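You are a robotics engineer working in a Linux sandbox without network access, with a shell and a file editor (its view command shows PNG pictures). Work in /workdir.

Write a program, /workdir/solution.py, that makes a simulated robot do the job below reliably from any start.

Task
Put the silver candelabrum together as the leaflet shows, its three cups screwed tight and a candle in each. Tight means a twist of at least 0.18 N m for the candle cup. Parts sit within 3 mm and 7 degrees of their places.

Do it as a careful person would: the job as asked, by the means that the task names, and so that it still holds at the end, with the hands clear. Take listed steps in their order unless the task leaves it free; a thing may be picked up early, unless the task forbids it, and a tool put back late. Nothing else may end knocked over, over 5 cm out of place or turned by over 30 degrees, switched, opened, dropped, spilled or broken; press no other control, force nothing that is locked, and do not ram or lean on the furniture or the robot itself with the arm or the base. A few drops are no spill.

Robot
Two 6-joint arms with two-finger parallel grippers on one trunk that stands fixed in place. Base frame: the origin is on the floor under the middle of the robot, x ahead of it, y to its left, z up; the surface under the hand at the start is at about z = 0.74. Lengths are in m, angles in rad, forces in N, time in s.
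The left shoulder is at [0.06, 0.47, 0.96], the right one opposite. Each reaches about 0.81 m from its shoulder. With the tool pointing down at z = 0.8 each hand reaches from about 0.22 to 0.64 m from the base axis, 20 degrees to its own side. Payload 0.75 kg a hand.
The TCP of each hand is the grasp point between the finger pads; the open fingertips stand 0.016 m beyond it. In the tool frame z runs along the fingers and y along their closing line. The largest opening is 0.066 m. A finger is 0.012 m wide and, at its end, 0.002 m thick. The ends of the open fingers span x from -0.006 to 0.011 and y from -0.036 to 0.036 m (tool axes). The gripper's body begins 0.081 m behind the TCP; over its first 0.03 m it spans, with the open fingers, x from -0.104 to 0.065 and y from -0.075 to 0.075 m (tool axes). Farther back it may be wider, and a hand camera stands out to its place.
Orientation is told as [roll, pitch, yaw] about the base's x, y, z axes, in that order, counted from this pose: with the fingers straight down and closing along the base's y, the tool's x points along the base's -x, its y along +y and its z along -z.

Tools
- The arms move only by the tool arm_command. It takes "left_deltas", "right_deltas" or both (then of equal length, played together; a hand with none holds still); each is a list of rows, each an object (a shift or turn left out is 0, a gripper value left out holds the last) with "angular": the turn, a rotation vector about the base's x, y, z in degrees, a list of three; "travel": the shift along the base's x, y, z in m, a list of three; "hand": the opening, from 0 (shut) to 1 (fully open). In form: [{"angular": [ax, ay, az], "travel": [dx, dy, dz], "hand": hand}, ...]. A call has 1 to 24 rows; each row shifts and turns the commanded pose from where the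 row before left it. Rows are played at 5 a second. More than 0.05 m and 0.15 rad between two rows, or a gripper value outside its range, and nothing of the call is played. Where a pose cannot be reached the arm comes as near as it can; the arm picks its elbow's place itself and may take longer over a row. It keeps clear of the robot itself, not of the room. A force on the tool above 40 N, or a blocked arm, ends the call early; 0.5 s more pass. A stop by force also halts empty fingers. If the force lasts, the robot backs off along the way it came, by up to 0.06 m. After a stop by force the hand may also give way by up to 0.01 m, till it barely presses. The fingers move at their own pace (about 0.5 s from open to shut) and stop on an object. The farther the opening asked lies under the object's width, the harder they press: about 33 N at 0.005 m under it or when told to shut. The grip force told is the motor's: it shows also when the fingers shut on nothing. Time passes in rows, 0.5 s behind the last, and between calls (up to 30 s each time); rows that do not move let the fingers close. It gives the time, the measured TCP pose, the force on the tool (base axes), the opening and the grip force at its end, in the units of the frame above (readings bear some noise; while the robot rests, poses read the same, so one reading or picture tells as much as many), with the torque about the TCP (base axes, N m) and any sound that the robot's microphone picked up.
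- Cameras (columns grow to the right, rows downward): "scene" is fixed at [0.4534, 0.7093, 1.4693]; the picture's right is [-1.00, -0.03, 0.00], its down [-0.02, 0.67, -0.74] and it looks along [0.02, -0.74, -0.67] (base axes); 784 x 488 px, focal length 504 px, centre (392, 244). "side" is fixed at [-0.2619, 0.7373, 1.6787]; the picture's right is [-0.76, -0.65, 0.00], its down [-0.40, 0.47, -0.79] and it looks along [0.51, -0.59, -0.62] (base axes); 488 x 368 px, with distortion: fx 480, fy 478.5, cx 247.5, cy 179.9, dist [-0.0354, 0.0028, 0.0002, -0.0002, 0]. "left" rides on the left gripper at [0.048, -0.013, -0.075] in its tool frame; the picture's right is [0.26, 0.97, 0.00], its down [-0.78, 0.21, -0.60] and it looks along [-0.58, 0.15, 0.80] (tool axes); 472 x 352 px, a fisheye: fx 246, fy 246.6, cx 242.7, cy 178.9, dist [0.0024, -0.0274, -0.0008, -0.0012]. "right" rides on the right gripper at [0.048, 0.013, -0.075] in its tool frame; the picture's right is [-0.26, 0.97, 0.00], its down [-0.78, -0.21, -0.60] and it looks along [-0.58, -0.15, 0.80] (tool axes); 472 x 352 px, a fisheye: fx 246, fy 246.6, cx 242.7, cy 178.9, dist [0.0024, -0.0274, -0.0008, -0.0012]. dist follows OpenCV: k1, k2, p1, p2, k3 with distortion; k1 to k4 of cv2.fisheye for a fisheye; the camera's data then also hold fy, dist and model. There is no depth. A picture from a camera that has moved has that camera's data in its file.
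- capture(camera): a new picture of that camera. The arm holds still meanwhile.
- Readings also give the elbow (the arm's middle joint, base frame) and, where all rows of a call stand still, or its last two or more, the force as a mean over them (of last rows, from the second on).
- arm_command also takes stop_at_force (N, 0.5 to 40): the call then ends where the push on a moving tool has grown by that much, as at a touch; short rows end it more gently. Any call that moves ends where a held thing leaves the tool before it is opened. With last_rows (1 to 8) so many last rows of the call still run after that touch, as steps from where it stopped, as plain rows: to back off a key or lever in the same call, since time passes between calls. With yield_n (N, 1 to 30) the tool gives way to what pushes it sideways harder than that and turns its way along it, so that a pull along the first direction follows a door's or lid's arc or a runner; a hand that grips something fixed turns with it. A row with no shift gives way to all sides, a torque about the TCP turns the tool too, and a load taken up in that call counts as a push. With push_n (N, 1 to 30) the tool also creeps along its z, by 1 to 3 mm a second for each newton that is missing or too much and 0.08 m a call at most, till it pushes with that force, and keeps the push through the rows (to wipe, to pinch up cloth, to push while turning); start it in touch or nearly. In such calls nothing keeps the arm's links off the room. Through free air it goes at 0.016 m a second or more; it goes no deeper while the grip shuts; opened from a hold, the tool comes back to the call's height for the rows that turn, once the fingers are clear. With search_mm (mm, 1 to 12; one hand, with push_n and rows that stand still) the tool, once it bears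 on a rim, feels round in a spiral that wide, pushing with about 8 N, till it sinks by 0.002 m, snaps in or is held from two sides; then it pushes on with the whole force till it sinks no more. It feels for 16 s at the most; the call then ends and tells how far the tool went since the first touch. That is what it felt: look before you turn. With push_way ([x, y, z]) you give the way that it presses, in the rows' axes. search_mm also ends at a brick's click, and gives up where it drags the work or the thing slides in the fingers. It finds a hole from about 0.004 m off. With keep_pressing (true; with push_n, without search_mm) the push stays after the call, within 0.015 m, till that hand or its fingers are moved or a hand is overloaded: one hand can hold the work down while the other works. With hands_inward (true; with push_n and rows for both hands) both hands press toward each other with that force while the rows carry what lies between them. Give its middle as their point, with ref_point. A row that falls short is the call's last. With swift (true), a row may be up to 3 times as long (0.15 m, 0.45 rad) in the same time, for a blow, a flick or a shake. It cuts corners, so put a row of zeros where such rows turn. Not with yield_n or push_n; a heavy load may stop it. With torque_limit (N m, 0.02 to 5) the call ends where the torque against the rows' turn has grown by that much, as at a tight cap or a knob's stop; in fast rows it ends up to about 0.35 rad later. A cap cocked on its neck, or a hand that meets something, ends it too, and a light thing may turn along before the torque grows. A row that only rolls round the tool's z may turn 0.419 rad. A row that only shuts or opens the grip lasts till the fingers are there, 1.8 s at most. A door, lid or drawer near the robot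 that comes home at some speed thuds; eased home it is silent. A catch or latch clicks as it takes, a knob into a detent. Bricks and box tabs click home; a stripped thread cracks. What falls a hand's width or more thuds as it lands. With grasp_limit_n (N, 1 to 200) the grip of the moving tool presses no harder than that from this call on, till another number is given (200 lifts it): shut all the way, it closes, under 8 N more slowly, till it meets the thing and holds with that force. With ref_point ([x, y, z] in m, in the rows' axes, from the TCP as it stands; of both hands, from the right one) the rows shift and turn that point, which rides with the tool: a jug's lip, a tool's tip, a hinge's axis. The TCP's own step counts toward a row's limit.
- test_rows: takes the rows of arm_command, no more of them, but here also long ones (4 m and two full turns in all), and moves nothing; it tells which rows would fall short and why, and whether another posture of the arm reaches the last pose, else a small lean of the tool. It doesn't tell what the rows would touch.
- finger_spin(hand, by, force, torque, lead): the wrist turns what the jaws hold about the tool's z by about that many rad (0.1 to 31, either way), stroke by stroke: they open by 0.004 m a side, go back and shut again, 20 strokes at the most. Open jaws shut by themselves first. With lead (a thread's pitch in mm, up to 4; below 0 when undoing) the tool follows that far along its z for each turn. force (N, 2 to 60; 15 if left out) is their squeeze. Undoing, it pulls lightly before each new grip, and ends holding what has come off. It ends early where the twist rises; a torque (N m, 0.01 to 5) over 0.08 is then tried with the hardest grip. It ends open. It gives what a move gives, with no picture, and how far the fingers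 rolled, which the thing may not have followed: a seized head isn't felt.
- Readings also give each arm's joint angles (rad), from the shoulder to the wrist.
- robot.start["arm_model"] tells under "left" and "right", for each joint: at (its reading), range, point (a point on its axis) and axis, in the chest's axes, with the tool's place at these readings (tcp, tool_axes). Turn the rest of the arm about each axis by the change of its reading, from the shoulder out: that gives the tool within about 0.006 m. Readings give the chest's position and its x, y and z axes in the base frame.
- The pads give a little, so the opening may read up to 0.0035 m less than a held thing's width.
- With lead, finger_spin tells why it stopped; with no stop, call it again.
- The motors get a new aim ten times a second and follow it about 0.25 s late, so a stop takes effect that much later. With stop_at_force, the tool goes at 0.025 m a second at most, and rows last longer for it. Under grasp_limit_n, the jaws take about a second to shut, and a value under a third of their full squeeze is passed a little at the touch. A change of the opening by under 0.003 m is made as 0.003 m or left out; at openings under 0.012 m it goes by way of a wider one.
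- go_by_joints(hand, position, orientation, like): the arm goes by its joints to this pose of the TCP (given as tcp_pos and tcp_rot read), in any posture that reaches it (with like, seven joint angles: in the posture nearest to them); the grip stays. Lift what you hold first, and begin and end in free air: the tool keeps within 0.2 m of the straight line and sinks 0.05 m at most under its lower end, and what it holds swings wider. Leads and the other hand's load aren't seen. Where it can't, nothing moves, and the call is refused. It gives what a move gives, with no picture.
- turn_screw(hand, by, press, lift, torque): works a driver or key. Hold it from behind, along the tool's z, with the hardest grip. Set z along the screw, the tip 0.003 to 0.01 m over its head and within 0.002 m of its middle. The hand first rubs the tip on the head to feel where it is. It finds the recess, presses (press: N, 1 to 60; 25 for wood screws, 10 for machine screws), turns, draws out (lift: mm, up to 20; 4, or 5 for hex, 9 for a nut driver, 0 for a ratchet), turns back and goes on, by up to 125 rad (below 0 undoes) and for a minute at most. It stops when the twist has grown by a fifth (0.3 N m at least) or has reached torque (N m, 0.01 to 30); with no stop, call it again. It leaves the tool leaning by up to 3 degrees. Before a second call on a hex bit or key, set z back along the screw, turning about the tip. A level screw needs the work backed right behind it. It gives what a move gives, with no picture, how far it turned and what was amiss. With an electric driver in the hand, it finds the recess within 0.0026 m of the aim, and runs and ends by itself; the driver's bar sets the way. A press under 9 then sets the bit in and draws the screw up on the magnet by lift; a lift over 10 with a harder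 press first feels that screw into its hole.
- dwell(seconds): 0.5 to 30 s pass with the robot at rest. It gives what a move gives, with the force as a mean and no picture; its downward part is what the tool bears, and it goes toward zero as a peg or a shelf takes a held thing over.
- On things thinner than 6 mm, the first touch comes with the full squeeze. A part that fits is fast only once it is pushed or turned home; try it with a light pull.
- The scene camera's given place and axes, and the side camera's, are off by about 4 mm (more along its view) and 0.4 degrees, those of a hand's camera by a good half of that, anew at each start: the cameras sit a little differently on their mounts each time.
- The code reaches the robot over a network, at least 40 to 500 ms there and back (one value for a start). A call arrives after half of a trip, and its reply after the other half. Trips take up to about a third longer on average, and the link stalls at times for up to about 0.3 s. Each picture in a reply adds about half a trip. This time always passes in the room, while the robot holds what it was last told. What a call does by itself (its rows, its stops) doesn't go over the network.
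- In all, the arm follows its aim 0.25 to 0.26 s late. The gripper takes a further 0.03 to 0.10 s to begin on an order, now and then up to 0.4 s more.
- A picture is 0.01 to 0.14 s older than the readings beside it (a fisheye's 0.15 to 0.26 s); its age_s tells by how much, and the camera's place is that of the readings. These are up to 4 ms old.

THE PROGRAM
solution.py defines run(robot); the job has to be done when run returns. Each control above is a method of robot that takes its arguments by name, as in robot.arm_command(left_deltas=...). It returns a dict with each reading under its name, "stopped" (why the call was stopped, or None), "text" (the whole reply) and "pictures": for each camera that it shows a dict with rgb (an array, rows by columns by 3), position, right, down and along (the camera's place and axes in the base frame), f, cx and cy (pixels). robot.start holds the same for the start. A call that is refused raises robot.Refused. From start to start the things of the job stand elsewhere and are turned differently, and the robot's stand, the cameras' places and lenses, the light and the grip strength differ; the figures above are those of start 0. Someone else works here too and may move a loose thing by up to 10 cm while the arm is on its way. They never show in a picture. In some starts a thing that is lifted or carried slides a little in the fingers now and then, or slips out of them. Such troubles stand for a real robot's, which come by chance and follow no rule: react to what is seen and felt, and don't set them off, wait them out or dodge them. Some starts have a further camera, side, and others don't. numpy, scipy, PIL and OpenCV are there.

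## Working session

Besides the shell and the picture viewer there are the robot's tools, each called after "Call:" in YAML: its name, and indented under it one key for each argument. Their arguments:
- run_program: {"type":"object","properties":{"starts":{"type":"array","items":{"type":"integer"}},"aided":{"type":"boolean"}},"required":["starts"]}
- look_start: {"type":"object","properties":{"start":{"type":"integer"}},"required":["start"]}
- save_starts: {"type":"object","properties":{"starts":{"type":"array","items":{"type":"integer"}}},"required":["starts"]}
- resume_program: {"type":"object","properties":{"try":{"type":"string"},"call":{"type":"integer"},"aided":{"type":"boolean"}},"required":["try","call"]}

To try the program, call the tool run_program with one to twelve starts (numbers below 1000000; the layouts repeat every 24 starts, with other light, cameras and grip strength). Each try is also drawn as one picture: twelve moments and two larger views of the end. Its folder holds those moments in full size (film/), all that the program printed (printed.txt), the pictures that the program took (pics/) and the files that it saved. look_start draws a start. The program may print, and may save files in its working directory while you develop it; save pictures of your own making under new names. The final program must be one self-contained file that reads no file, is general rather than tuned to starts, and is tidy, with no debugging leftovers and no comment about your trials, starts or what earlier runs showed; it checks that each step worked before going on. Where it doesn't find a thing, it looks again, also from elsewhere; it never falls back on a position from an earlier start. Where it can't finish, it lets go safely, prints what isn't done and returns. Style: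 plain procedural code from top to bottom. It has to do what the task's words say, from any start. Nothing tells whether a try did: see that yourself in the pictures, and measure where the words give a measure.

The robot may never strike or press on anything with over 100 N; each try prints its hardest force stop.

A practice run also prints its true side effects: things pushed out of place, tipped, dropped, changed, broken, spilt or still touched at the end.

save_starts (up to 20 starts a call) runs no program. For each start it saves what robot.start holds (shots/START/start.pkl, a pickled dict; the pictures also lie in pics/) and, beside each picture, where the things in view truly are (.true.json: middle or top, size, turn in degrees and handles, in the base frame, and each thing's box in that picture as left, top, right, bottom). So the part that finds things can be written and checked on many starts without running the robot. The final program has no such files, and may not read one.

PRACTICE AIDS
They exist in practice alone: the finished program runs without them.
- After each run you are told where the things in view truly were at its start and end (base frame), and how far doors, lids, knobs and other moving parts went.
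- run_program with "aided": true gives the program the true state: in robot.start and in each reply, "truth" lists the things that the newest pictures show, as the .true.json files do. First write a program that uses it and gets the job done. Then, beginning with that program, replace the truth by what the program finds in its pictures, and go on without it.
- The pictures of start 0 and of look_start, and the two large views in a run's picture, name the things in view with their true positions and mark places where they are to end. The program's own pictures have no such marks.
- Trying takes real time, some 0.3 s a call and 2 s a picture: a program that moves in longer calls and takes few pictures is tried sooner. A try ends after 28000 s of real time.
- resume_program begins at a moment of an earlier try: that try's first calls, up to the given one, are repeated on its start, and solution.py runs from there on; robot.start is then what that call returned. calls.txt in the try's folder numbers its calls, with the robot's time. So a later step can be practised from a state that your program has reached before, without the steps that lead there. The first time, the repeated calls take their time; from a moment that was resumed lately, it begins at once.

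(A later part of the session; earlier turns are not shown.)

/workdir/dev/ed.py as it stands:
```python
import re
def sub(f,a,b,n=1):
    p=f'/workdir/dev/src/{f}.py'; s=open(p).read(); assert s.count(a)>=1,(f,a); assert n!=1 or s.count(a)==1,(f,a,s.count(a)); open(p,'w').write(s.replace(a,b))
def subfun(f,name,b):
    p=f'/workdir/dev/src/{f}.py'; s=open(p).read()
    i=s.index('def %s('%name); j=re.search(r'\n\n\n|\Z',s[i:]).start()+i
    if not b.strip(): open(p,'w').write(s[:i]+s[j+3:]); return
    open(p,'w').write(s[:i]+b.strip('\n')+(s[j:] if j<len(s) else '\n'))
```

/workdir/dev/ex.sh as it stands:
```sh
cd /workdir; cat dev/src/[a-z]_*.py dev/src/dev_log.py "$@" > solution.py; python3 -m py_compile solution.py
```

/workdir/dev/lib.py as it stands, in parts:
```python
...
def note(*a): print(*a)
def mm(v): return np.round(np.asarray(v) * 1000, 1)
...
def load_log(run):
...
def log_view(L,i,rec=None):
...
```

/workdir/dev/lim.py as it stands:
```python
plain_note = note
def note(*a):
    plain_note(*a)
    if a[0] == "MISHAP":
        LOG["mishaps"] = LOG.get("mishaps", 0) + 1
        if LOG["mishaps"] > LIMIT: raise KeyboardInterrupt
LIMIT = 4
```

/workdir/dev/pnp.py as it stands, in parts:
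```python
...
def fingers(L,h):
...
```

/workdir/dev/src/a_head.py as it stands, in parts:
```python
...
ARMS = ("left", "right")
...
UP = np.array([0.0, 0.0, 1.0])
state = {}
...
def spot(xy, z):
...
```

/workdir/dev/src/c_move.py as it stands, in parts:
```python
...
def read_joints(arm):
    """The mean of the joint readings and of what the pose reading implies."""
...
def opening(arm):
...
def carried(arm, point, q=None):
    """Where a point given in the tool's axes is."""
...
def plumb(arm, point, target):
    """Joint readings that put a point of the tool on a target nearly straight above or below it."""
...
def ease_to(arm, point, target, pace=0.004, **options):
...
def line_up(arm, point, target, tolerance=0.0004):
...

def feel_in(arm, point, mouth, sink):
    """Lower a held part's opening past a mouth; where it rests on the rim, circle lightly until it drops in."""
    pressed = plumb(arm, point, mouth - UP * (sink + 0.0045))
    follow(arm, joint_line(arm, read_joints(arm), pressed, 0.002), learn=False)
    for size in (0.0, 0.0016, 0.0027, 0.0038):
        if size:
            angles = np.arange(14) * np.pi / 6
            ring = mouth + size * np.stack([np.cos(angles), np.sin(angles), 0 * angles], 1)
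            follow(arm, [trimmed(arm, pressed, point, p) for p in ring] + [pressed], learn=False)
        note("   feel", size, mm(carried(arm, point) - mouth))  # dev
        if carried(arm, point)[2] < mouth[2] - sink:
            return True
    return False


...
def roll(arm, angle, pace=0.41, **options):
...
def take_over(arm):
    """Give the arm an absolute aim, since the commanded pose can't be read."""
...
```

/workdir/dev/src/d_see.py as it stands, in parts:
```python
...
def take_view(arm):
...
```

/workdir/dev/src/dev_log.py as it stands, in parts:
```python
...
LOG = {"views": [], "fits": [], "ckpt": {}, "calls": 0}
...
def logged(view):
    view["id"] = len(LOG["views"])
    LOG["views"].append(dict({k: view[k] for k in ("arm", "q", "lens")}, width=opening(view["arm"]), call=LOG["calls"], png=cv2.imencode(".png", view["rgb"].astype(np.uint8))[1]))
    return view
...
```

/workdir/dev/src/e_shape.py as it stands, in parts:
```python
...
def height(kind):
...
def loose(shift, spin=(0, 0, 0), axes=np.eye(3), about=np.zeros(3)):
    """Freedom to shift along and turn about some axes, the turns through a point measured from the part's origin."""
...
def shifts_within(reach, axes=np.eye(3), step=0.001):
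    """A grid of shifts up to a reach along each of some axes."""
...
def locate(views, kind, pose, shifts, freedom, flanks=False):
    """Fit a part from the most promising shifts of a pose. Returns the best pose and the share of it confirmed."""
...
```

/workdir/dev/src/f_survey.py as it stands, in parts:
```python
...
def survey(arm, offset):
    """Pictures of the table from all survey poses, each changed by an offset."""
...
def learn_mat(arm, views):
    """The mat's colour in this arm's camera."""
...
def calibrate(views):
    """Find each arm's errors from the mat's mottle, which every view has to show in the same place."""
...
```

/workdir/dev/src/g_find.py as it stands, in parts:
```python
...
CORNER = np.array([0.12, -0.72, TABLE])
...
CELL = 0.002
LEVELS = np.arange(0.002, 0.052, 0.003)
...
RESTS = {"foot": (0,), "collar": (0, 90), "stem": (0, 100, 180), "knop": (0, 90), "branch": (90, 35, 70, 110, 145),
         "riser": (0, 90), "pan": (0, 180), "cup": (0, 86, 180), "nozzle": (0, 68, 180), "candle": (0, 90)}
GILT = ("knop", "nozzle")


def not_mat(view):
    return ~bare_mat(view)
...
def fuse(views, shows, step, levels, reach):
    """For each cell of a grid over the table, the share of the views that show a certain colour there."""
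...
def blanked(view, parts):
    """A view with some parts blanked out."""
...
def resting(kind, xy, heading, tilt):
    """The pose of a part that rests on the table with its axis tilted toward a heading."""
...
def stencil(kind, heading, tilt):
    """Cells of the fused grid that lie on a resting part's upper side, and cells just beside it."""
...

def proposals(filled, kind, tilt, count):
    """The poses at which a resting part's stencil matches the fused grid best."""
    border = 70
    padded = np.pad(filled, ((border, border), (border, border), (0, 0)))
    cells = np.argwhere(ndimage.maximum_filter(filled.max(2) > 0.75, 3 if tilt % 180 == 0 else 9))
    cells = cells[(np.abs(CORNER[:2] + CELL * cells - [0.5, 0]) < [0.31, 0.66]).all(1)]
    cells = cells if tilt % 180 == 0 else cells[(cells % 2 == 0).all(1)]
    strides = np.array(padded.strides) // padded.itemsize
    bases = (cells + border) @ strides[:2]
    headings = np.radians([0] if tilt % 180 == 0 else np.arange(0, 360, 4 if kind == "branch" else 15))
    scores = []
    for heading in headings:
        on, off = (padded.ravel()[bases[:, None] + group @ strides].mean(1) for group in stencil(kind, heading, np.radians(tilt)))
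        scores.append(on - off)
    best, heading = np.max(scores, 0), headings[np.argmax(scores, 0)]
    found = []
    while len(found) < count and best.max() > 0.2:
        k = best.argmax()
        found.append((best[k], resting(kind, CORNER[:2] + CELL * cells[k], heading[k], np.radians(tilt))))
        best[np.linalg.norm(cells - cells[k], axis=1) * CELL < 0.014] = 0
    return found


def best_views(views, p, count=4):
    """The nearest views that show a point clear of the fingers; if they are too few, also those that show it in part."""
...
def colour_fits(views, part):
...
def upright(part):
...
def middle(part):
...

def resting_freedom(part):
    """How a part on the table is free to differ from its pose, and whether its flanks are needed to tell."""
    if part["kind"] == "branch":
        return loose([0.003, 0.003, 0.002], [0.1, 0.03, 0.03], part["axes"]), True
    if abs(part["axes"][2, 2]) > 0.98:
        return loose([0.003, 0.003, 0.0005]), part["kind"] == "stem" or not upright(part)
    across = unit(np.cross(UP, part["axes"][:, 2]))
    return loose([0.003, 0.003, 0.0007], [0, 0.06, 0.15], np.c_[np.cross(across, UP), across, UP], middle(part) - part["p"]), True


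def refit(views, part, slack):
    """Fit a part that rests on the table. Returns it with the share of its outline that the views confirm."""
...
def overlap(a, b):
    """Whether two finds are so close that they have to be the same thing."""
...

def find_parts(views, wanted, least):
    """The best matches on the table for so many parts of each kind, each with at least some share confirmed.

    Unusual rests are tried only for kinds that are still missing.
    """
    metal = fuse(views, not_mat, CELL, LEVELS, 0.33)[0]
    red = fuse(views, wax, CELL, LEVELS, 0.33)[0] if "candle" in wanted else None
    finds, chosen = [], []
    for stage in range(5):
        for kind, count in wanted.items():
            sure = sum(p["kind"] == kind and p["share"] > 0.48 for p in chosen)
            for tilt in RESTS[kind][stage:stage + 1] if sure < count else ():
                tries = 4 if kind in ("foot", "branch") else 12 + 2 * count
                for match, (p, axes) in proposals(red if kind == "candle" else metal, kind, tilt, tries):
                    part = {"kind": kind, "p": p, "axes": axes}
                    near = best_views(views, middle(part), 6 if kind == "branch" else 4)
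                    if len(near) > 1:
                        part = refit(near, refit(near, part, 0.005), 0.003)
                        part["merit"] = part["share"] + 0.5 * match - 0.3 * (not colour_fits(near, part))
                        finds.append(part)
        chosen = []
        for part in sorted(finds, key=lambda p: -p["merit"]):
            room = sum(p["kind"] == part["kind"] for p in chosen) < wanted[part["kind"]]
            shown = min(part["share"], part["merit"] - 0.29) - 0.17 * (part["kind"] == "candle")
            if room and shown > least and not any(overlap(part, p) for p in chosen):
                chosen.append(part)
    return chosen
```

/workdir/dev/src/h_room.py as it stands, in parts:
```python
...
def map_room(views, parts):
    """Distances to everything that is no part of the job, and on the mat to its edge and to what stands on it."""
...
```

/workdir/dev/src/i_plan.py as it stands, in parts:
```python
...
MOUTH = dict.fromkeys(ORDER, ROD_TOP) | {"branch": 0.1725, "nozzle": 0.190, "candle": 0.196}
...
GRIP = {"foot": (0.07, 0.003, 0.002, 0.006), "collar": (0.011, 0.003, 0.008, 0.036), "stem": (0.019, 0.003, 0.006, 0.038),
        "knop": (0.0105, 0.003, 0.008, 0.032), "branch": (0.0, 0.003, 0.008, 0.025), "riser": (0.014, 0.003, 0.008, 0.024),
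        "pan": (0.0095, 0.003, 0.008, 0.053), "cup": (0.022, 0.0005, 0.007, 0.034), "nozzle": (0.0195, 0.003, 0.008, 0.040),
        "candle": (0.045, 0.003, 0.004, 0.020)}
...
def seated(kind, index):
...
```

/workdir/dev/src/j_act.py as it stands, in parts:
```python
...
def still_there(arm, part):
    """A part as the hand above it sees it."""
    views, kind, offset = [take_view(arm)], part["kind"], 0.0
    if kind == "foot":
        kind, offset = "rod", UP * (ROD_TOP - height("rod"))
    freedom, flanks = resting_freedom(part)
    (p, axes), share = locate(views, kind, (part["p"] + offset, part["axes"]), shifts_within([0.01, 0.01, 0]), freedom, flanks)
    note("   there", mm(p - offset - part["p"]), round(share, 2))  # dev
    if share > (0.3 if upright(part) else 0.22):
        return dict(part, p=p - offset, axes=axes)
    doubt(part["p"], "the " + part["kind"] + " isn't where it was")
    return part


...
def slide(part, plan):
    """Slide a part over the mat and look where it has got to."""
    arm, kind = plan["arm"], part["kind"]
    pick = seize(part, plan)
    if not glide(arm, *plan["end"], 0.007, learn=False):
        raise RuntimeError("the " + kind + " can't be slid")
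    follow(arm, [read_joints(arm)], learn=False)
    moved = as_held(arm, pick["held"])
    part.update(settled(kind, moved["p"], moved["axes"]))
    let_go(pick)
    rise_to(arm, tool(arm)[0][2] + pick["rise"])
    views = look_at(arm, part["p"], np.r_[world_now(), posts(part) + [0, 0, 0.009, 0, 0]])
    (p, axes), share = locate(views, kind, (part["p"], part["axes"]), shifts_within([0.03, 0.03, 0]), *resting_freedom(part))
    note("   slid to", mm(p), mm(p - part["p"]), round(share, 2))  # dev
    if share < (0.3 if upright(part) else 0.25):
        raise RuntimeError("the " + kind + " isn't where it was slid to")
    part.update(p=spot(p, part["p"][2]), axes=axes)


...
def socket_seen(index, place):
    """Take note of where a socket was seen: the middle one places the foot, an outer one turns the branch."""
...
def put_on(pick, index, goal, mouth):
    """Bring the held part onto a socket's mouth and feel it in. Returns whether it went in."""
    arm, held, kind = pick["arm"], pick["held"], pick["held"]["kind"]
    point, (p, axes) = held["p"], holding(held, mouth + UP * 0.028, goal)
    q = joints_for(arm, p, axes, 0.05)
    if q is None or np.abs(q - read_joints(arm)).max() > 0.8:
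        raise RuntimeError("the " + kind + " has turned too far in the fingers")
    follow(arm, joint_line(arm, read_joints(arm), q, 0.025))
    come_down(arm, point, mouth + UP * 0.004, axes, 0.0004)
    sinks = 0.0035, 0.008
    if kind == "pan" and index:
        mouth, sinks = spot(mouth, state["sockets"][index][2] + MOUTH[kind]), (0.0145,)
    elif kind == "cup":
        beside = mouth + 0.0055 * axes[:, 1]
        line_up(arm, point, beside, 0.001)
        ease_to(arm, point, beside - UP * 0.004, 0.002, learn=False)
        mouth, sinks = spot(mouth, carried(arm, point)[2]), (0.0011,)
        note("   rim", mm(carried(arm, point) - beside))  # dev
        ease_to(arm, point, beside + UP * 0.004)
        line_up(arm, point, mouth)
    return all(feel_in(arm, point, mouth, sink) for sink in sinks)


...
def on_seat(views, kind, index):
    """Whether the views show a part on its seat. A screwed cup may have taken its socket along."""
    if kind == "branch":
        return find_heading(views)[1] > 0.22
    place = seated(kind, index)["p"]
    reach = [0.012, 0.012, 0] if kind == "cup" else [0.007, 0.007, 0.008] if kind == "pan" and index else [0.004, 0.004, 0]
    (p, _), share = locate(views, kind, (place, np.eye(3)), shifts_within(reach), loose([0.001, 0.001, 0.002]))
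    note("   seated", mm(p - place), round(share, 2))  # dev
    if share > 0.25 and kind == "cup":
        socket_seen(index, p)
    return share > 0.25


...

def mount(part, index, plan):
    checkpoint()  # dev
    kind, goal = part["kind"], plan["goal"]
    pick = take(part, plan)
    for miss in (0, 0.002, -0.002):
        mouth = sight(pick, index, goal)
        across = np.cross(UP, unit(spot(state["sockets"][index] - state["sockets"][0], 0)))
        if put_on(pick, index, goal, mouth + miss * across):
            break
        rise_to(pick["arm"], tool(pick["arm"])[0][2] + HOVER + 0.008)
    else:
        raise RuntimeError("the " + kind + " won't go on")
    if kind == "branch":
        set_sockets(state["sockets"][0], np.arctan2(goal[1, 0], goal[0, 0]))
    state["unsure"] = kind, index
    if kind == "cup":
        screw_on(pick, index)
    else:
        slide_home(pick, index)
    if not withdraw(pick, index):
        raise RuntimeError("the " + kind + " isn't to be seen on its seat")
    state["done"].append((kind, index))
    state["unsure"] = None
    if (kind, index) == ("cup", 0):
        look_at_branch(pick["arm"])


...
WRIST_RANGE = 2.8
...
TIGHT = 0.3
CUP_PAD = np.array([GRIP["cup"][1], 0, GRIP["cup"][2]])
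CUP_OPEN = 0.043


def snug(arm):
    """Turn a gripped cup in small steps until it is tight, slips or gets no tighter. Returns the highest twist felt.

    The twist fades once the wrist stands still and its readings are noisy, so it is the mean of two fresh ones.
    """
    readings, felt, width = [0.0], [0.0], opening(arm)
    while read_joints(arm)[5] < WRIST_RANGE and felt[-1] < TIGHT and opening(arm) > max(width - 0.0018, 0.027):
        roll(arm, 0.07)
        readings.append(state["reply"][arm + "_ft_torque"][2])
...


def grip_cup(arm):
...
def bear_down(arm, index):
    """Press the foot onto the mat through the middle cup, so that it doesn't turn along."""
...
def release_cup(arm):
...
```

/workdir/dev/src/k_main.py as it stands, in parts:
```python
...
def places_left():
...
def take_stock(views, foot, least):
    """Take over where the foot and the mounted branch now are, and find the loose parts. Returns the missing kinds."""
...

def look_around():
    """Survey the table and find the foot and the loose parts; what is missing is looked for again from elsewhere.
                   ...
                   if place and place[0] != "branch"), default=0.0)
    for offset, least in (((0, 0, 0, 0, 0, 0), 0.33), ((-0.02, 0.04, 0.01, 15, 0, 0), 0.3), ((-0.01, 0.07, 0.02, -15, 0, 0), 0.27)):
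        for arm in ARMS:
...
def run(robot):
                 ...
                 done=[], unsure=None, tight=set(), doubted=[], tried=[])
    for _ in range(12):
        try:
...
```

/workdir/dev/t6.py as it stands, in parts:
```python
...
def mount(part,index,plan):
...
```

```bash
cd /workdir; cat > /tmp/p4.py <<'EOF'
exec(open('/workdir/dev/ed.py').read())
sub('g_find','''GILT = ("knop", "nozzle")
''','''GILT = ("knop", "nozzle")
# The share of its outline that a part in plain view shows; polished and slender ones show less.
PLAIN = dict.fromkeys(RESTS, 0.78) | {"foot": 0.47, "stem": 0.58, "branch": 0.42, "pan": 0.47, "cup": 0.68}
''')
subfun('g_find','proposals','''
def proposals(filled, kind, tilt):
    """The poses at which a resting part's stencil matches the fused grid, the best first."""
    border = 70
    padded = np.pad(filled, ((border, border), (border, border), (0, 0)))
    cells = np.argwhere(ndimage.maximum_filter(filled.max(2) > 0.75, 3 if tilt % 180 == 0 else 9))
    cells = cells[(np.abs(CORNER[:2] + CELL * cells - [0.5, 0]) < [0.31, 0.66]).all(1)]
    cells = cells if tilt % 180 == 0 else cells[(cells % 2 == 0).all(1)]
    strides = np.array(padded.strides) // padded.itemsize
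    bases = (cells + border) @ strides[:2]
    headings = np.radians([0] if tilt % 180 == 0 else np.arange(0, 360, 4 if kind == "branch" else 15))
    scores = []
    for heading in headings:
        on, off = (padded.ravel()[bases[:, None] + group @ strides].mean(1) for group in stencil(kind, heading, np.radians(tilt)))
        scores.append(on - off)
    best, heading = np.max(scores, 0), headings[np.argmax(scores, 0)]
    while best.max(initial=0) > 0.2:
        k = best.argmax()
        yield best[k], resting(kind, CORNER[:2] + CELL * cells[k], heading[k], np.radians(tilt))
        best[np.linalg.norm(cells - cells[k], axis=1) * CELL < 0.014] = 0
''')
subfun('g_find','find_parts','''
def choose(finds, wanted, least):
    """The best finds that are apart, as many as wanted of each kind, that show at least a fraction of a plain view."""
    chosen = []
    for part in sorted(finds, key=lambda p: -p["merit"]):
        room = sum(p["kind"] == part["kind"] for p in chosen) < wanted[part["kind"]]
        shown = min(part["share"], part["merit"] - 0.2) / PLAIN[part["kind"]]
        if room and shown > least and not any(overlap(part, p) for p in chosen):
            chosen.append(part)
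    return chosen


def find_parts(views, wanted, least):
    """The best matches on the table for so many parts of each kind.

    Poorer proposals and unusual rests are tried only for kinds that are still missing.
    """
    metal = fuse(views, not_mat, CELL, LEVELS, 0.33)[0]
    red = fuse(views, wax, CELL, LEVELS, 0.33)[0] if "candle" in wanted else None
    finds = []

    def missing(kind):
        return sum(p["kind"] == kind for p in choose(finds, wanted, 0.78)) < wanted[kind]

    for stage, kind in itertools.product(range(5), wanted):
        for tilt in RESTS[kind][stage:stage + 1] if missing(kind) else ():
            tries = 4 if kind in ("foot", "branch") else 12 + 2 * wanted[kind]
            for rank, (match, (p, axes)) in enumerate(proposals(red if kind == "candle" else metal, kind, tilt)):
                if rank >= tries * (5 if missing(kind) else 1):
                    break
                part = {"kind": kind, "p": p, "axes": axes}
                near = best_views(views, middle(part), 6 if kind == "branch" else 4)
                if len(near) > 1:
                    part = refit(near, refit(near, part, 0.005), 0.003)
                    finds.append(dict(part, merit=part["share"] + 0.5 * match - 0.3 * (not colour_fits(near, part))))
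    return choose(finds, wanted, least)
''')
sub('k_main','''(((0, 0, 0, 0, 0, 0), 0.33), ((-0.02, 0.04, 0.01, 15, 0, 0), 0.3), ((-0.01, 0.07, 0.02, -15, 0, 0), 0.27))''','''(((0, 0, 0, 0, 0, 0), 0.7), ((-0.02, 0.04, 0.01, 15, 0, 0), 0.66), ((-0.01, 0.07, 0.02, -15, 0, 0), 0.62))''')
sub('k_main','for _ in range(12):','for _ in range(16):')
sub('j_act','''    if share > (0.3 if upright(part) else 0.22):
''','''    if share > 0.52 * PLAIN[part["kind"]]:
''')
sub('j_act','''    if share < (0.3 if upright(part) else 0.25):
''','''    if share < 0.52 * PLAIN[kind]:
''')
sub('j_act','''    if share > 0.25 and kind == "cup":
        socket_seen(index, p)
    return share > 0.25
''','''    seen = share > 0.52 * PLAIN[kind]
    if seen and kind == "cup":
        socket_seen(index, p)
    return seen
''')
sub('c_move','''def feel_in(arm, point, mouth, sink):
    """Lower a held part's opening past a mouth; where it rests on the rim, circle lightly until it drops in."""
    pressed = plumb(arm, point, mouth - UP * (sink + 0.0045))
''','''def feel_in(arm, point, mouth, sink, aim):
    """Aim a held part's opening below a mouth; where it rests on the rim, circle lightly until it sinks in."""
    pressed = plumb(arm, point, mouth - UP * aim)
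''')
sub('j_act','''    sinks = 0.0035, 0.008
''','''    depths = [(0.0055, 0.008), (0.0095, 0.0125)]
''')
sub('j_act','''        mouth, sinks = spot(mouth, state["sockets"][index][2] + MOUTH[kind]), (0.0145,)''','''        mouth, depths = spot(mouth, state["sockets"][index][2] + MOUTH[kind]), [(0.0145, 0.019)]''')
sub('j_act','''        mouth, sinks = spot(mouth, carried(arm, point)[2]), (0.0011,)''','''        mouth, depths = spot(mouth, carried(arm, point)[2]), [(0.0011, 0.0056)]''')
sub('j_act','''    return all(feel_in(arm, point, mouth, sink) for sink in sinks)''','''    return all(feel_in(arm, point, mouth, *depth) for depth in depths)''')
sub('j_act','''CUP_OPEN = 0.043
''','''CUP_OPEN = 0.043
# Below this opening a cup is rolling out from between the pads.
CUP_HELD = 0.0305
''')
sub('j_act','''    readings, felt, width = [0.0], [0.0], opening(arm)
    while read_joints(arm)[5] < WRIST_RANGE and felt[-1] < TIGHT and opening(arm) > max(width - 0.0018, 0.027):''','''    readings, felt = [0.0], [0.0]
    while read_joints(arm)[5] < WRIST_RANGE and felt[-1] < TIGHT and opening(arm) > CUP_HELD:''')
subfun('j_act','tighten','''
def cup_between_fingers(arm, index, centre, proud):
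    """Where the hand's camera sees the cup that its open fingers stand round."""
    pose = spot(centre, seated("cup", index)["p"][2] + proud), np.eye(3)
    (p, _), share = locate([take_view(arm)], "cup", pose, shifts_within([0.008, 0.008, 0]), loose([0.002, 0.002, 0.0005]))
    note("   between", mm(p - pose[0]), round(share, 2))  # dev
    return p if share > 0.52 * PLAIN["cup"] else centre


def tighten(arm, index, centre, proud, briskly):
    """Turn a cup that stands so far proud of its seat, stroke by stroke, until it is tight. Ends with open fingers.

    The last turns are slow, since a stop takes effect late.
    """
    seat, peak, stalls = seated("cup", index)["p"][2], 0.0, 0
    for _ in range(18):
        roll(arm, -WRIST_RANGE - read_joints(arm)[5])
        if proud < 0.0025:
            centre = cup_between_fingers(arm, index, centre, 0.0)
        target = spot(centre, seat + proud + GRIP["cup"][0])
        if abs(carried(arm, CUP_PAD)[2] - target[2]) > 0.0015:
            ease_to(arm, CUP_PAD, target)
        line_up(arm, CUP_PAD, target, 0.0007)
        grip_cup(arm)
        before = carried(arm, CUP_PAD)
        bear_down(arm, index)
        free = briskly and roll(arm, 2 * WRIST_RANGE, 0.12 if proud < 0.0025 else 0.41, torque_limit=0.09)
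        note("   stroke", free, round(read_joints(arm)[5], 2), state["reply"][arm + "_ft_torque"][2], opening(arm), mm(before - target), mm(carried(arm, CUP_PAD) - target))  # dev
        if free:
            centre = (2 * centre + before + carried(arm, CUP_PAD)) / 4
            proud = max(proud - 0.0009, 0.0)
        else:
            bear_down(arm, index)
            peak = max(peak, snug(arm))
            stalls += peak > 0.15
            briskly = not stalls
        release_cup(arm)
        if not free:
            take_over(arm)
        if peak >= TIGHT or stalls == 4:
            break
    if peak < TIGHT - 0.04:
        raise RuntimeError("the cup doesn't get tight")
    state["tight"].add(index)
''')
EOF
python /tmp/p4.py; cat > dev/t11.py <<'EOF'
# first surveys of logged runs against the truth at the start
exec(open('/workdir/dev/lib.py').read())
import time
for run in sys.argv[1:]:
    run,*span=run.split(':'); L=load_log(run); a,b=map(int,span) if span else (0,80)
    V=[log_view(L,i) for i,v in enumerate(L['views']) if a<v['call']<=b][:32]
    t=time.process_time(); foot=find_parts(V,{'foot':1},0.7)
    c=L['ckpt'][min(k for k in L['ckpt'] if k>=b-8)] if span else dict(done=[]); state.update({k:c[k] for k in c if k in('done','sockets','heading')})
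    wanted=Counter(k for k,_ in places_left())
    P=find_parts([blanked(v,foot+[seated(*p) for p in state['done']]) for v in V],wanted,0.7)+foot
    print(run,len(P),'of',sum(wanted.values())+1,'%.0fs'%(time.process_time()-t),[(p['kind'],mm(p['p'])[:2].round().tolist(),round(float(p['axes'][2,2]),2),round(p['share'],2)) for p in P if p['share']<0.82*PLAIN[p['kind']] or (p['kind']!='branch' and not upright(p))],flush=True)
EOF
cat > /tmp/v6.py <<'EOF'
exec(open('/workdir/dev/lib.py').read())
L=load_log('030_start63'); c=L['ckpt'][595]; state.update(done=c['done'],sockets=c['sockets'],heading=c['heading'])
for a,b in ((386,459),(459,527),(527,595),(1110,1187)):
    V=[log_view(L,i) for i,v in enumerate(L['views']) if a<v['call']<=b][-32:]
    B=[blanked(v,[c['foot']]+[seated(*p) for p in state['done']]) for v in V]
    print([(p['kind'],mm(middle(p)),round(float(p['axes'][2,2]),2),round(p['share'],2),round(p['merit'],2)) for p in find_parts(B,{'riser':1},0.3)])
EOF
(python dev/t11.py 030_start75 030_start63 030_start64 030_start68 030_start79 030_start83 026_start51 026_start53 > /tmp/a.txt 2>&1 & (python /tmp/v6.py; python dev/t11.py 029_start55 029_start56 029_start58 029_start59 029_start60 029_start62 )> /tmp/b.txt 2>&1; wait); cat /tmp/a.txt /tmp/b.txt
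```

```text
030_start75 18 of 18 19s [('pan', [534.0, -408.0], 1.0, 0.38)]
030_start63 18 of 18 18s []
030_start64 18 of 18 18s [('nozzle', [672.0, -325.0], 1.0, 0.62)]
030_start68 18 of 18 19s []
030_start79 18 of 18 19s []
030_start83 18 of 18 19s []
026_start51 18 of 18 18s []
026_start53 18 of 18 18s []
[('riser', array([ 378.3, -168.8,  752.5]), -0.1, 0.46, np.float32(0.85))]
[('riser', array([ 376.6, -170.6,  752.2]), 0.05, 0.46, np.float32(0.86))]
[('riser', array([ 376.7, -170.1,  752.5]), -0.02, 0.44, np.float32(0.83))]
[('riser', array([ 379.1, -170.6,  751.9]), 0.06, 0.4, np.float32(0.8))]
029_start55 18 of 18 19s []
029_start56 18 of 18 19s []
029_start58 18 of 18 29s [('cup', [317.0, -150.0], 1.0, 0.54), ('pan', [502.0, -142.0], 1.0, 0.35)]
029_start59 18 of 18 19s []
029_start60 18 of 18 18s []
029_start62 18 of 18 18s []
```

```bash
cd /workdir; cat > /tmp/p5.py <<'EOF'
exec(open('/workdir/dev/ed.py').read())
sub('g_find','''def resting_freedom(part):''','''def plain(part):
    """The share of its outline that a part on the table shows in plain view; the flanks of fallen metal show less."""
    return PLAIN[part["kind"]] if upright(part) or part["kind"] == "candle" else min(PLAIN[part["kind"]], 0.5)


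def resting_freedom(part):''')
sub('g_find','''part["merit"] - 0.2) / PLAIN[part["kind"]]''','''part["merit"] - 0.2) / plain(part)''')
sub('g_find','''                    finds.append(dict(part, merit=part["share"] + 0.5 * match - 0.3 * (not colour_fits(near, part))))''',
'''                    doubts = 0.3 * (not colour_fits(near, part)) + 0.05 * (stage > 0)
                    finds.append(dict(part, merit=part["share"] + 0.5 * match - doubts))''')
sub('j_act','''    if share > 0.52 * PLAIN[part["kind"]]:
''','''    if share > 0.52 * plain(part):
''')
subfun('k_main','look_around','''
def count_as_mounted():
    state["done"].append(state["unsure"])
    state["unsure"] = None


def unsure_part_mounted(views):
    """Whether the part that was last put on its socket shows there, while the table doesn't plainly hold one too many."""
    kind, index = state["unsure"]
    on_table = sum(p["kind"] == kind and p["share"] > 0.78 * PLAIN[kind] for p in state["loose"])
    return on_table < sum(k == kind for k, _ in places_left()) and on_seat(best_views(views, seated(kind, index)["p"], 6), kind, index)


def look_around():
    """Survey the table and find the foot and the loose parts; what is missing is looked for again from elsewhere.

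    A part that was last put on its socket counts as mounted if it shows there, or if it is nowhere on the table.
    """
    views, missing = [], None
    tallest = max((seated(*place)["p"][2] + height(place[0]) for place in state["done"] + [state["unsure"]]
                   if place and place[0] != "branch"), default=0.0)
    for offset, least in (((0, 0, 0, 0, 0, 0), 0.7), ((-0.02, 0.04, 0.01, 15, 0, 0), 0.66), ((-0.01, 0.07, 0.02, -15, 0, 0), 0.62)):
        for arm in ARMS:
            views += survey(arm, np.array(offset) + [0, 0, max(tallest - 0.925, 0.0), 0, 0, 0])
        if not state["mat"]:
            for arm in ARMS:
                learn_mat(arm, [view for view in views if view["arm"] == arm])
            calibrate(views)
        for foot in find_parts(views, {"foot": 1}, least):
            missing = take_stock(views, foot, least)
            if state["unsure"] and unsure_part_mounted(views):
                count_as_mounted()
                missing = take_stock(views, foot, least)
        if missing == []:
            break
    if missing is None:
        raise RuntimeError("the foot isn't to be seen")
    if state["unsure"] and state["unsure"][0] in missing:
        count_as_mounted()
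    state["unsure"] = None
    if "room" not in state:
        map_room(views, state["loose"] + [state["foot"]])
''')
sub('j_act','''    state["done"].append((kind, index))
    state["unsure"] = None
''','''    count_as_mounted()
''')
s=open('/workdir/dev/src/k_main.py').read(); d='''def count_as_mounted():
    state["done"].append(state["unsure"])
    state["unsure"] = None


'''
open('/workdir/dev/src/k_main.py','w').write(s.replace(d,''))
sub('j_act','def mount(part, index, plan):',d+'def mount(part, index, plan):')
EOF
python /tmp/p5.py; grep -h -A1 "found" runs/0{29,30}_*/out.txt | grep seated; grep -h -B1 "found" runs/0{29,30}_*/out.txt | grep seated; python /tmp/v6.py | head -1; for r in 64 68 79 83; do grep -h "heading\|turned\|reach for" runs/030_start$r/out.txt | tr -s ' ' | tr '\n' ';'; echo; done
```

```text
 888.4  459    seated [ 0.4 -1.2 -0.6] 0.07
1029.2  527    seated [ 4.7  0.1 -0.6] 0.11
1177.5  595    seated [ 4.6  0.2 -0.4] 0.1
1494.8  736    seated [0.3 0.4 0.3] 0.55
1906.6 1069    seated [-0.1 -0.3  0.4] 0.62
1837.0  835    seated [0.4 0.4 0. ] 0.5
 888.4  459    seated [ 0.4 -1.2 -0.6] 0.07
1029.2  527    seated [ 4.7  0.1 -0.6] 0.11
[('riser', array([ 378.3, -168.8,  752.5]), -0.1, 0.46, np.float32(0.8))]
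 501.8 258 heading [120. 122.6] 0.41; 843.8 462 heading [123.1 121.1] 0.39;
 649.0 294 heading [-45. -33.6] 0.47;1038.7 501 heading [-32.7 -36.7] 0.41;1494.8 736 reach for cup 2 left;1550.2 758 heading [-41.1 -42.1] 0.22;
1156.8 609 heading [105. 88.9] 0.46;1494.2 825 heading [88.8 81.8] 0.42;1906.6 1069 reach for cup 2 right;1962.1 1097 heading [102.6 102.6] 0.28;
 692.7 310 heading [-30. -30.9] 0.39;1321.1 592 heading [-30.8 -38.8] 0.47;1837.0 835 reach for cup 2 right;1898.4 857 heading [-35.5 -35.5] 0.33;
```

```bash
cd /workdir; python - <<'EOF'
exec(open('/workdir/dev/ed.py').read())
sub('dev_log','''call=LOG["calls"], png=''','''call=LOG["calls"], truth=state["reply"].get("truth"), png=''')
EOF
bash dev/ex.sh dev/lim.py; python dev/lint.py
```

```text
undefined set()
unused {'real_run', 'restore'}
```

Call:
run_program:
  starts: [66,67,69,70,71,99]
  aided: true

```text
start 66: the program ran to its end; ended at 1614 s after 896 calls; force stops 0; side effects: none; picture: runs/031_start66/film.png
truly, at the start (base frame, m): candelabrum foot middle [0.493, 0.007, 0.822], turned -84.0 degrees; reel collar middle [0.468, 0.171, 0.748], turned -151.0 degrees; fluted stem middle [0.375, -0.084, 0.764], turned 39.0 degrees; gilt knop middle [0.429, 0.292, 0.749], turned 173.0 degrees; silver branch middle [0.586, 0.315, 0.753], turned 128.0 degrees; plain riser middle [0.427, 0.237, 0.753], turned -2.0 degrees; drip pan middle [0.608, -0.043, 0.745], turned -2.0 degrees; gilt nozzle middle [0.325, -0.387, 0.751], turned -96.0 degrees; red candle middle [0.555, 0.148, 0.779], turned -102.0 degrees; drip pan middle [0.463, -0.118, 0.745], turned 180.0 degrees; gilt nozzle middle [0.625, -0.115, 0.751], turned -108.0 degrees; red candle middle [0.367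, -0.234, 0.779], turned -17.0 degrees; drip pan middle [0.54, -0.426, 0.745], turned -107.0 degrees; gilt nozzle middle [0.533, -0.131, 0.751], turned -47.0 degrees; red candle middle [0.67, -0.278, 0.779], turned 61.0 degrees; candle cup middle [0.388, -0.289, 0.758], turned 36.0 degrees
truly, at the end (base frame, m): candelabrum foot middle [0.372, -0.067, 0.822], turned -76.0 degrees; reel collar middle [0.372, -0.067, 0.774], turned 84.0 degrees; fluted stem middle [0.372, -0.067, 0.806], turned -102.0 degrees; gilt knop middle [0.372, -0.068, 0.839], turned -133.0 degrees; silver branch middle [0.372, -0.068, 0.856], turned 129.0 degrees; plain riser middle [0.372, -0.068, 0.879], turned -162.0 degrees; drip pan middle [0.434, -0.145, 0.875], turned 39.0 degrees; gilt nozzle middle [0.372, -0.067, 0.925], turned -154.0 degrees; red candle middle [0.308, 0.01, 0.924], turned -132.0 degrees; drip pan middle [0.372, -0.068, 0.897], turned -97.0 degrees; gilt nozzle middle [0.309, 0.01, 0.903], turned -137.0 degrees; red candle middle [0.435, -0.145, 0.924], turned -47.0 degrees; drip pan middle [0.31, 0.01, 0.875], turned -38.0 degrees; gilt nozzle middle [0.435, -0.145, 0.903], turned -47.0 degrees; red candle middle [0.372, -0.067, 0.946], turned -177.0 degrees; candle cup middle [0.309, 0.01, 0.89], turned 111.0 degrees
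Starting over: the pan isn't where it was

start 67: the program ran to its end; ended at 2780 s after 1227 calls; force stops 1, the hardest at 40 N; side effects: none; picture: runs/031_start67/film.png
truly, at the start (base frame, m): candelabrum foot middle [0.515, 0.038, 0.822], turned 170.0 degrees; reel collar middle [0.241, 0.067, 0.748], turned 137.0 degrees; fluted stem middle [0.368, -0.037, 0.764], turned -164.0 degrees; gilt knop middle [0.231, 0.171, 0.749], turned 58.0 degrees; silver branch middle [0.356, 0.328, 0.753], turned 38.0 degrees; plain riser middle [0.368, 0.058, 0.753], turned 32.0 degrees; drip pan middle [0.228, -0.388, 0.745], turned -120.0 degrees; gilt nozzle middle [0.272, -0.208, 0.751], turned 80.0 degrees; red candle middle [0.35, -0.118, 0.779], turned 29.0 degrees; drip pan middle [0.218, -0.301, 0.745], turned -93.0 degrees; gilt nozzle middle [0.379, -0.333, 0.751], turned -107.0 degrees; red candle middle [0.243, -0.143, 0.779], turned -151.0 degrees; drip pan middle [0.359, -0.499, 0.745], turned -170.0 degrees; gilt nozzle middle [0.547, -0.414, 0.751], turned 61.0 degrees; red candle middle [0.338, -0.254, 0.779], turned 40.0 degrees; candle cup middle [0.562, -0.263, 0.758], turned -174.0 degrees
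truly, at the end (base frame, m): candelabrum foot middle [0.347, -0.074, 0.822], turned 137.0 degrees; reel collar middle [0.347, -0.075, 0.774], turned -111.0 degrees; fluted stem middle [0.347, -0.074, 0.806], turned -142.0 degrees; gilt knop middle [0.347, -0.074, 0.839], turned 143.0 degrees; silver branch middle [0.347, -0.075, 0.856], turned -37.0 degrees; plain riser middle [0.347, -0.075, 0.879], turned 145.0 degrees; drip pan middle [0.428, -0.134, 0.875], turned -174.0 degrees; gilt nozzle middle [0.427, -0.134, 0.903], turned -178.0 degrees; red candle middle [0.347, -0.075, 0.946], turned 75.0 degrees; drip pan middle [0.347, -0.075, 0.897], turned 170.0 degrees; gilt nozzle middle [0.347, -0.075, 0.925], turned 134.0 degrees; red candle middle [0.266, -0.015, 0.924], turned 102.0 degrees; drip pan middle [0.267, -0.015, 0.875], turned -27.0 degrees; gilt nozzle middle [0.266, -0.015, 0.903], turned 41.0 degrees; red candle middle [0.427, -0.134, 0.924], turned -64.0 degrees; candle cup middle [0.428, -0.135, 0.89], turned -8.0 degrees
Starting over: stopped in row 12 (left hand): the force on the tool passed its limit at 40 N (the readings are from after the stop); the commanded pose is now the measured one

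start 69: the program ran to its end; ended at 1267 s after 675 calls; force stops 0; side effects: none; picture: runs/031_start69/film.png
truly, at the start (base frame, m): candelabrum foot middle [0.581, 0.081, 0.822], turned 92.0 degrees; reel collar middle [0.494, 0.198, 0.748], turned 156.0 degrees; fluted stem middle [0.36, 0.53, 0.764], turned -126.0 degrees; gilt knop middle [0.309, 0.447, 0.749], turned -22.0 degrees; silver branch middle [0.573, 0.441, 0.753], turned -49.0 degrees; plain riser middle [0.482, 0.008, 0.753], turned -35.0 degrees; drip pan middle [0.406, -0.024, 0.745], turned -124.0 degrees; gilt nozzle middle [0.336, 0.257, 0.751], turned 155.0 degrees; red candle middle [0.51, -0.258, 0.779], turned -108.0 degrees; drip pan middle [0.32, 0.133, 0.745], turned -113.0 degrees; gilt nozzle middle [0.437, -0.229, 0.751], turned -119.0 degrees; red candle middle [0.56, -0.14, 0.779], turned -36.0 degrees; drip pan middle [0.613, -0.305, 0.745], turned 38.0 degrees; gilt nozzle middle [0.326, -0.322, 0.751], turned 86.0 degrees; red candle middle [0.5, -0.111, 0.779], turned 35.0 degrees; candle cup middle [0.445, 0.128, 0.758], turned -62.0 degrees
truly, at the end (base frame, m): candelabrum foot middle [0.351, -0.049, 0.822], turned 132.0 degrees; reel collar middle [0.351, -0.049, 0.774], turned -137.0 degrees; fluted stem middle [0.352, -0.049, 0.806], turned 46.0 degrees; gilt knop middle [0.352, -0.048, 0.839], turned 99.0 degrees; silver branch middle [0.351, -0.048, 0.856], turned -82.0 degrees; plain riser middle [0.351, -0.048, 0.879], turned -158.0 degrees; drip pan middle [0.365, -0.148, 0.875], turned 71.0 degrees; gilt nozzle middle [0.336, 0.257, 0.751], turned 155.0 degrees; red candle middle [0.51, -0.258, 0.779], turned -108.0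 degrees; drip pan middle [0.337, 0.052, 0.875], turned 52.0 degrees; gilt nozzle middle [0.437, -0.229, 0.751], turned -119.0 degrees; red candle middle [0.56, -0.14, 0.779], turned -36.0 degrees; drip pan middle [0.351, -0.048, 0.897], turned 68.0 degrees; gilt nozzle middle [0.326, -0.322, 0.751], turned 86.0 degrees; red candle middle [0.5, -0.111, 0.779], turned 35.0 degrees; candle cup middle [0.445, 0.128, 0.758], turned -62.0 degrees
Starting over: a cup is missing or out of reach
Starting over: a cup is missing or out of reach
Starting over: a cup is missing or out of reach
Starting over: a cup is missing or out of reach
Starting over: a cup is missing or out of reach
CRASH

start 70: the program ran to its end; ended at 3664 s after 1915 calls; force stops 0; side effects: none; picture: runs/031_start70/film.png
truly, at the start (base frame, m): candelabrum foot middle [0.426, 0.196, 0.822], turned -7.0 degrees; reel collar middle [0.274, 0.128, 0.748], turned 134.0 degrees; fluted stem middle [0.682, 0.228, 0.764], turned 86.0 degrees; gilt knop middle [0.453, 0.36, 0.749], turned -162.0 degrees; silver branch middle [0.505, 0.109, 0.753], turned 88.0 degrees; plain riser middle [0.484, 0.085, 0.753], turned 31.0 degrees; drip pan middle [0.455, -0.122, 0.745], turned -67.0 degrees; gilt nozzle middle [0.618, -0.053, 0.751], turned -89.0 degrees; red candle middle [0.437, 0.057, 0.779], turned 171.0 degrees; drip pan middle [0.359, -0.193, 0.745], turned 135.0 degrees; gilt nozzle middle [0.616, 0.028, 0.751], turned -105.0 degrees; red candle middle [0.521, -0.033, 0.779], turned -86.0 degrees; drip pan middle [0.335, -0.284, 0.745], turned -179.0 degrees; gilt nozzle middle [0.527, -0.086, 0.751], turned 86.0 degrees; red candle middle [0.749, -0.269, 0.779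], turned -28.0 degrees; candle cup middle [0.369, -0.031, 0.758], turned -111.0 degrees
truly, at the end (base frame, m): candelabrum foot middle [0.356, -0.055, 0.822], turned -52.0 degrees; reel collar middle [0.356, -0.056, 0.774], turned -121.0 degrees; fluted stem middle [0.356, -0.056, 0.806], turned -14.0 degrees; gilt knop middle [0.356, -0.055, 0.839], turned -5.0 degrees; silver branch middle [0.356, -0.055, 0.856], turned -162.0 degrees; plain riser middle [0.356, -0.055, 0.879], turned 135.0 degrees; drip pan middle [0.262, -0.085, 0.875], turned 145.0 degrees; gilt nozzle middle [0.618, -0.053, 0.751], turned -89.0 degrees; red candle middle [0.525, -0.493, 0.779], turned -130.0 degrees; drip pan middle [0.356, -0.056, 0.897], turned 67.0 degrees; gilt nozzle middle [0.616, 0.028, 0.751], turned -105.0 degrees; red candle middle [0.521, -0.033, 0.779], turned -86.0 degrees; drip pan middle [0.451, -0.024, 0.875], turned 137.0 degrees; gilt nozzle middle [0.527, -0.086, 0.751], turned 86.0 degrees; red candle middle [0.749, -0.269, 0.779], turned -28.0 degrees; candle cup middle [0.261, -0.085, 0.89], turned 63.0 degrees
Starting over: stopped in row 10 (left hand): the held thing left the tool; the commanded pose is now the measured one
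Starting over: the pan isn't where it was
Starting over: the cup isn't on its thread
Starting over: a cup is missing or out of reach
Starting over: a cup is missing or out of reach
CRASH

start 71: the program ran to its end; ended at 2168 s after 1229 calls; force stops 0; side effects: none; picture: runs/031_start71/film.png
truly, at the start (base frame, m): candelabrum foot middle [0.516, -0.001, 0.822], turned -93.0 degrees; reel collar middle [0.405, 0.144, 0.748], turned -39.0 degrees; fluted stem middle [0.363, 0.055, 0.764], turned 8.0 degrees; gilt knop middle [0.358, 0.348, 0.749], turned 177.0 degrees; silver branch middle [0.469, 0.401, 0.753], turned 96.0 degrees; plain riser middle [0.387, -0.018, 0.753], turned 106.0 degrees; drip pan middle [0.321, -0.104, 0.745], turned 165.0 degrees; gilt nozzle middle [0.522, 0.166, 0.751], turned -63.0 degrees; red candle middle [0.742, -0.349, 0.779], turned 177.0 degrees; drip pan middle [0.401, -0.175, 0.745], turned 3.0 degrees; gilt nozzle middle [0.343, -0.293, 0.751], turned -60.0 degrees; red candle middle [0.308, -0.011, 0.779], turned 144.0 degrees; drip pan middle [0.408, -0.446, 0.745], turned 40.0 degrees; gilt nozzle middle [0.325, -0.184, 0.751], turned 85.0 degrees; red candle middle [0.528, -0.184, 0.779], turned 4.0 degrees; candle cup middle [0.648, 0.049, 0.758], turned 73.0 degrees
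truly, at the end (base frame, m): candelabrum foot middle [0.405, -0.111, 0.822], turned -69.0 degrees; reel collar middle [0.405, -0.11, 0.774], turned -10.0 degrees; fluted stem middle [0.405, -0.111, 0.806], turned -104.0 degrees; gilt knop middle [0.405, -0.111, 0.839], turned -116.0 degrees; silver branch middle [0.405, -0.111, 0.856], turned -47.0 degrees; plain riser middle [0.405, -0.111, 0.879], turned 137.0 degrees; drip pan middle [0.405, -0.112, 0.897], turned 8.0 degrees; gilt nozzle middle [0.337, -0.037, 0.903], turned -139.0 degrees; red candle middle [0.337, -0.037, 0.924], turned 152.0 degrees; drip pan middle [0.473, -0.184, 0.875], turned 8.0 degrees; gilt nozzle middle [0.473, -0.184, 0.903], turned 40.0 degrees; red candle middle [0.404, -0.111, 0.946], turned 0.0 degrees; drip pan middle [0.337, -0.038, 0.875], turned 168.0 degrees; gilt nozzle middle [0.404, -0.111, 0.925], turned -4.0 degrees; red candle middle [0.473, -0.184, 0.924], turned -26.0 degrees; candle cup middle [0.337, -0.038, 0.89], turned 159.0 degrees
Starting over: the nozzle isn't where it was
Starting over: the branch isn't to be seen on its seat
Starting over: the cup isn't on its thread

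start 99: the program ran to its end; ended at 2372 s after 1139 calls; force stops 0; side effects: none; picture: runs/031_start99/film.png
truly, at the start (base frame, m): candelabrum foot middle [0.442, 0.041, 0.822], turned 8.0 degrees; reel collar middle [0.611, 0.033, 0.748], turned 125.0 degrees; fluted stem middle [0.335, 0.156, 0.764], turned -141.0 degrees; gilt knop middle [0.328, 0.011, 0.749], turned -47.0 degrees; silver branch middle [0.589, 0.224, 0.753], turned -113.0 degrees; plain riser middle [0.342, 0.418, 0.753], turned -151.0 degrees; drip pan middle [0.537, -0.403, 0.745], turned -121.0 degrees; gilt nozzle middle [0.44, -0.076, 0.751], turned 4.0 degrees; red candle middle [0.591, -0.138, 0.779], turned 60.0 degrees; drip pan middle [0.488, -0.237, 0.745], turned -88.0 degrees; gilt nozzle middle [0.412, -0.16, 0.751], turned -152.0 degrees; red candle middle [0.619, -0.026, 0.779], turned 26.0 degrees; drip pan middle [0.357, -0.418, 0.745], turned -134.0 degrees; gilt nozzle middle [0.58, -0.196, 0.751], turned -92.0 degrees; red candle middle [0.392, -0.335, 0.779], turned -50.0 degrees; candle cup middle [0.648, -0.098, 0.758], turned 134.0 degrees
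truly, at the end (base frame, m): candelabrum foot middle [0.401, -0.053, 0.822], turned -7.0 degrees; reel collar middle [0.401, -0.052, 0.774], turned 15.0 degrees; fluted stem middle [0.401, -0.052, 0.806], turned 125.0 degrees; gilt knop middle [0.401, -0.052, 0.839], turned -10.0 degrees; silver branch middle [0.401, -0.052, 0.856], turned 92.0 degrees; plain riser middle [0.401, -0.052, 0.879], turned -63.0 degrees; drip pan middle [0.401, -0.052, 0.897], turned 75.0 degrees; gilt nozzle middle [0.397, 0.048, 0.903], turned 160.0 degrees; red candle middle [0.401, -0.053, 0.946], turned 89.0 degrees; drip pan middle [0.406, -0.151, 0.875], turned 67.0 degrees; gilt nozzle middle [0.406, -0.152, 0.903], turned 56.0 degrees; red candle middle [0.406, -0.152, 0.924], turned 96.0 degrees; drip pan middle [0.397, 0.048, 0.875], turned 81.0 degrees; gilt nozzle middle [0.401, -0.053, 0.925], turned -47.0 degrees; red candle middle [0.397, 0.048, 0.924], turned -176.0 degrees; candle cup middle [0.397, 0.048, 0.89], turned 70.0 degrees
Starting over: stopped in row 15 (left hand): the held thing left the tool; the commanded pose is now the measured one
Starting over: the branch won't go on
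```

```bash
cd /workdir; python dev/cups.py 031; cat > dev/mis.sh <<'EOF'
#!/bin/bash
# mis.sh RUN [lines before]: what led to each mishap
grep -v "CKPT\|^ *File\|^    [a-z~^r]\|^ *[~^]\|^$" /workdir/runs/$1/out.txt | grep -B${2:-8} -A1 MISHAP | grep -v MISHAP | cut -c1-${3:-120}
EOF
bash dev/mis.sh 031_start69 5 | head -12; grep found runs/031_start69/out.txt | tail -1
```

```text
== runs/031_start66/out.txt
 497 new ..... |@2.48 w31.6 d2: 23 26 27 30 28 27 |@-2.8 w32.4 d0: 28 36  (w32.4) seated
 603 new ..... |@2.03 w31.6 d2: 38 43  (w31.6) seated
 686 new ..... |@1.99 w31.6 d2: 40 48  (w31.6) seated
== runs/031_start67/out.txt
 799 new ..... |@2.47 w31.5 d1: 18 20 21 24 24 28 |@-2.8 w32.5 d1: 25 22 34 30  (w32.5) seated
 917 new ..... |@2.06 w31.5 d0: 35 40  (w31.8) seated
 1003 new ..... |@2.23 w32.0 d1: 42 33  (w32.3) seated
== runs/031_start69/out.txt
== runs/031_start70/out.txt
 653 new ..... |@2.64 w31.6 d2: 23 22 27 |@-2.78 w31.9 d0: 5 13 10 5 3 10 6 11 6 |@-2.79 w32.2 d1: 9 7 5 9 9 6 8 10 10 10 12 12 13 12 17 13 17 18 18 26 23 23 28 28 34  (w31.4) seated
 771 re0 
 795 re0 
 820 re0 
 1011 new ....
 1120 re1  |@-2.79 w32.5 d0: 4 5 4 3 11 7 7 4 2. |@2.35 w31.9 d3: 26 37
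 1168 re0   (w31.9) seated
 1193 re0 
 1218 re0 
 1577 re0 
 1602 re0 
 1627 re0 
== runs/031_start71/out.txt
 684 new ..... |@2.04 w31.7 d3: 17 17 18 20 23 25 26 27 33  (w32.0) seated
 792 new .....
 914 re1  |@-2.79 w31.7 d0: 5 5 4 8 7 6 3 7 5 |@1.55 w31.3 d1: 32 43
 993 new ..... |@1.91 w32.4 d1: 30 27 20 23 32 46  (w31.7) seated
== runs/031_start99/out.txt
 712 new ..... |@2.53 w31.9 d2: 25 28 27 30 31  (w31.9) seated
 822 new ..... |@1.74 w31.9 d2: 30 42  (w31.9) seated
 918 new ..... |@2.71 w31.6 d1: 37 46  (w31.6) seated
 723.2  379    sight (-3, 3) seat [-0.7  1.4  5.3] 0.55
 730.5  386    down [-0.4  0.3  0.5]
 734.5  387    feel 0.0 [  0.9  -0.8 -16.6]
 735.4  388    slid 0.0 0.0 [-0.1 -0.2]
 738.6  391    seated [0.7 1.  0.2] 0.52
RuntimeError: a cup is missing or out of reach
 859.4  465    pans [0.44 0.32 0.13]
 859.4  465 found [('candle', [513.8, -252.6], 1.0, 0.83), ('nozzle', [440.9, -224.1], 1.0, 0.87), ('cup', [444.5, 133.6
RuntimeError: a cup is missing or out of reach
 992.8  535    pans [0.43 0.32 0.13]
 992.8  535 found [('cup', [568.8, -418.2], 1.0, 0.75), ('cup', [444.4, 133.7], 1.0, 0.69), ('candle', [513.9, -252.2], 
RuntimeError: a cup is missing or out of reach
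1266.8  675 found [('cup', [444.5, 133.7], 1.0, 0.7), ('cup', [568.9, -418.5], 1.0, 0.73), ('candle', [514.1, -252.5], 1.0, 0.83), ('nozzle', [330.5, -318.5], 1.0, 0.83), ('nozzle', [441.2, -224.2], 1.0, 0.86), ('candle', [502.6, -104.9], 1.0, 0.74), ('cup', [669.7, -39.4], 1.0, 0.73), ('candle', [563.4, -133.6], 1.0, 0.69), ('nozzle', [334.1, 261.8], 1.0, 0.6), ('foot', [353.3, -44.2], 1.0, 0.48)]
```

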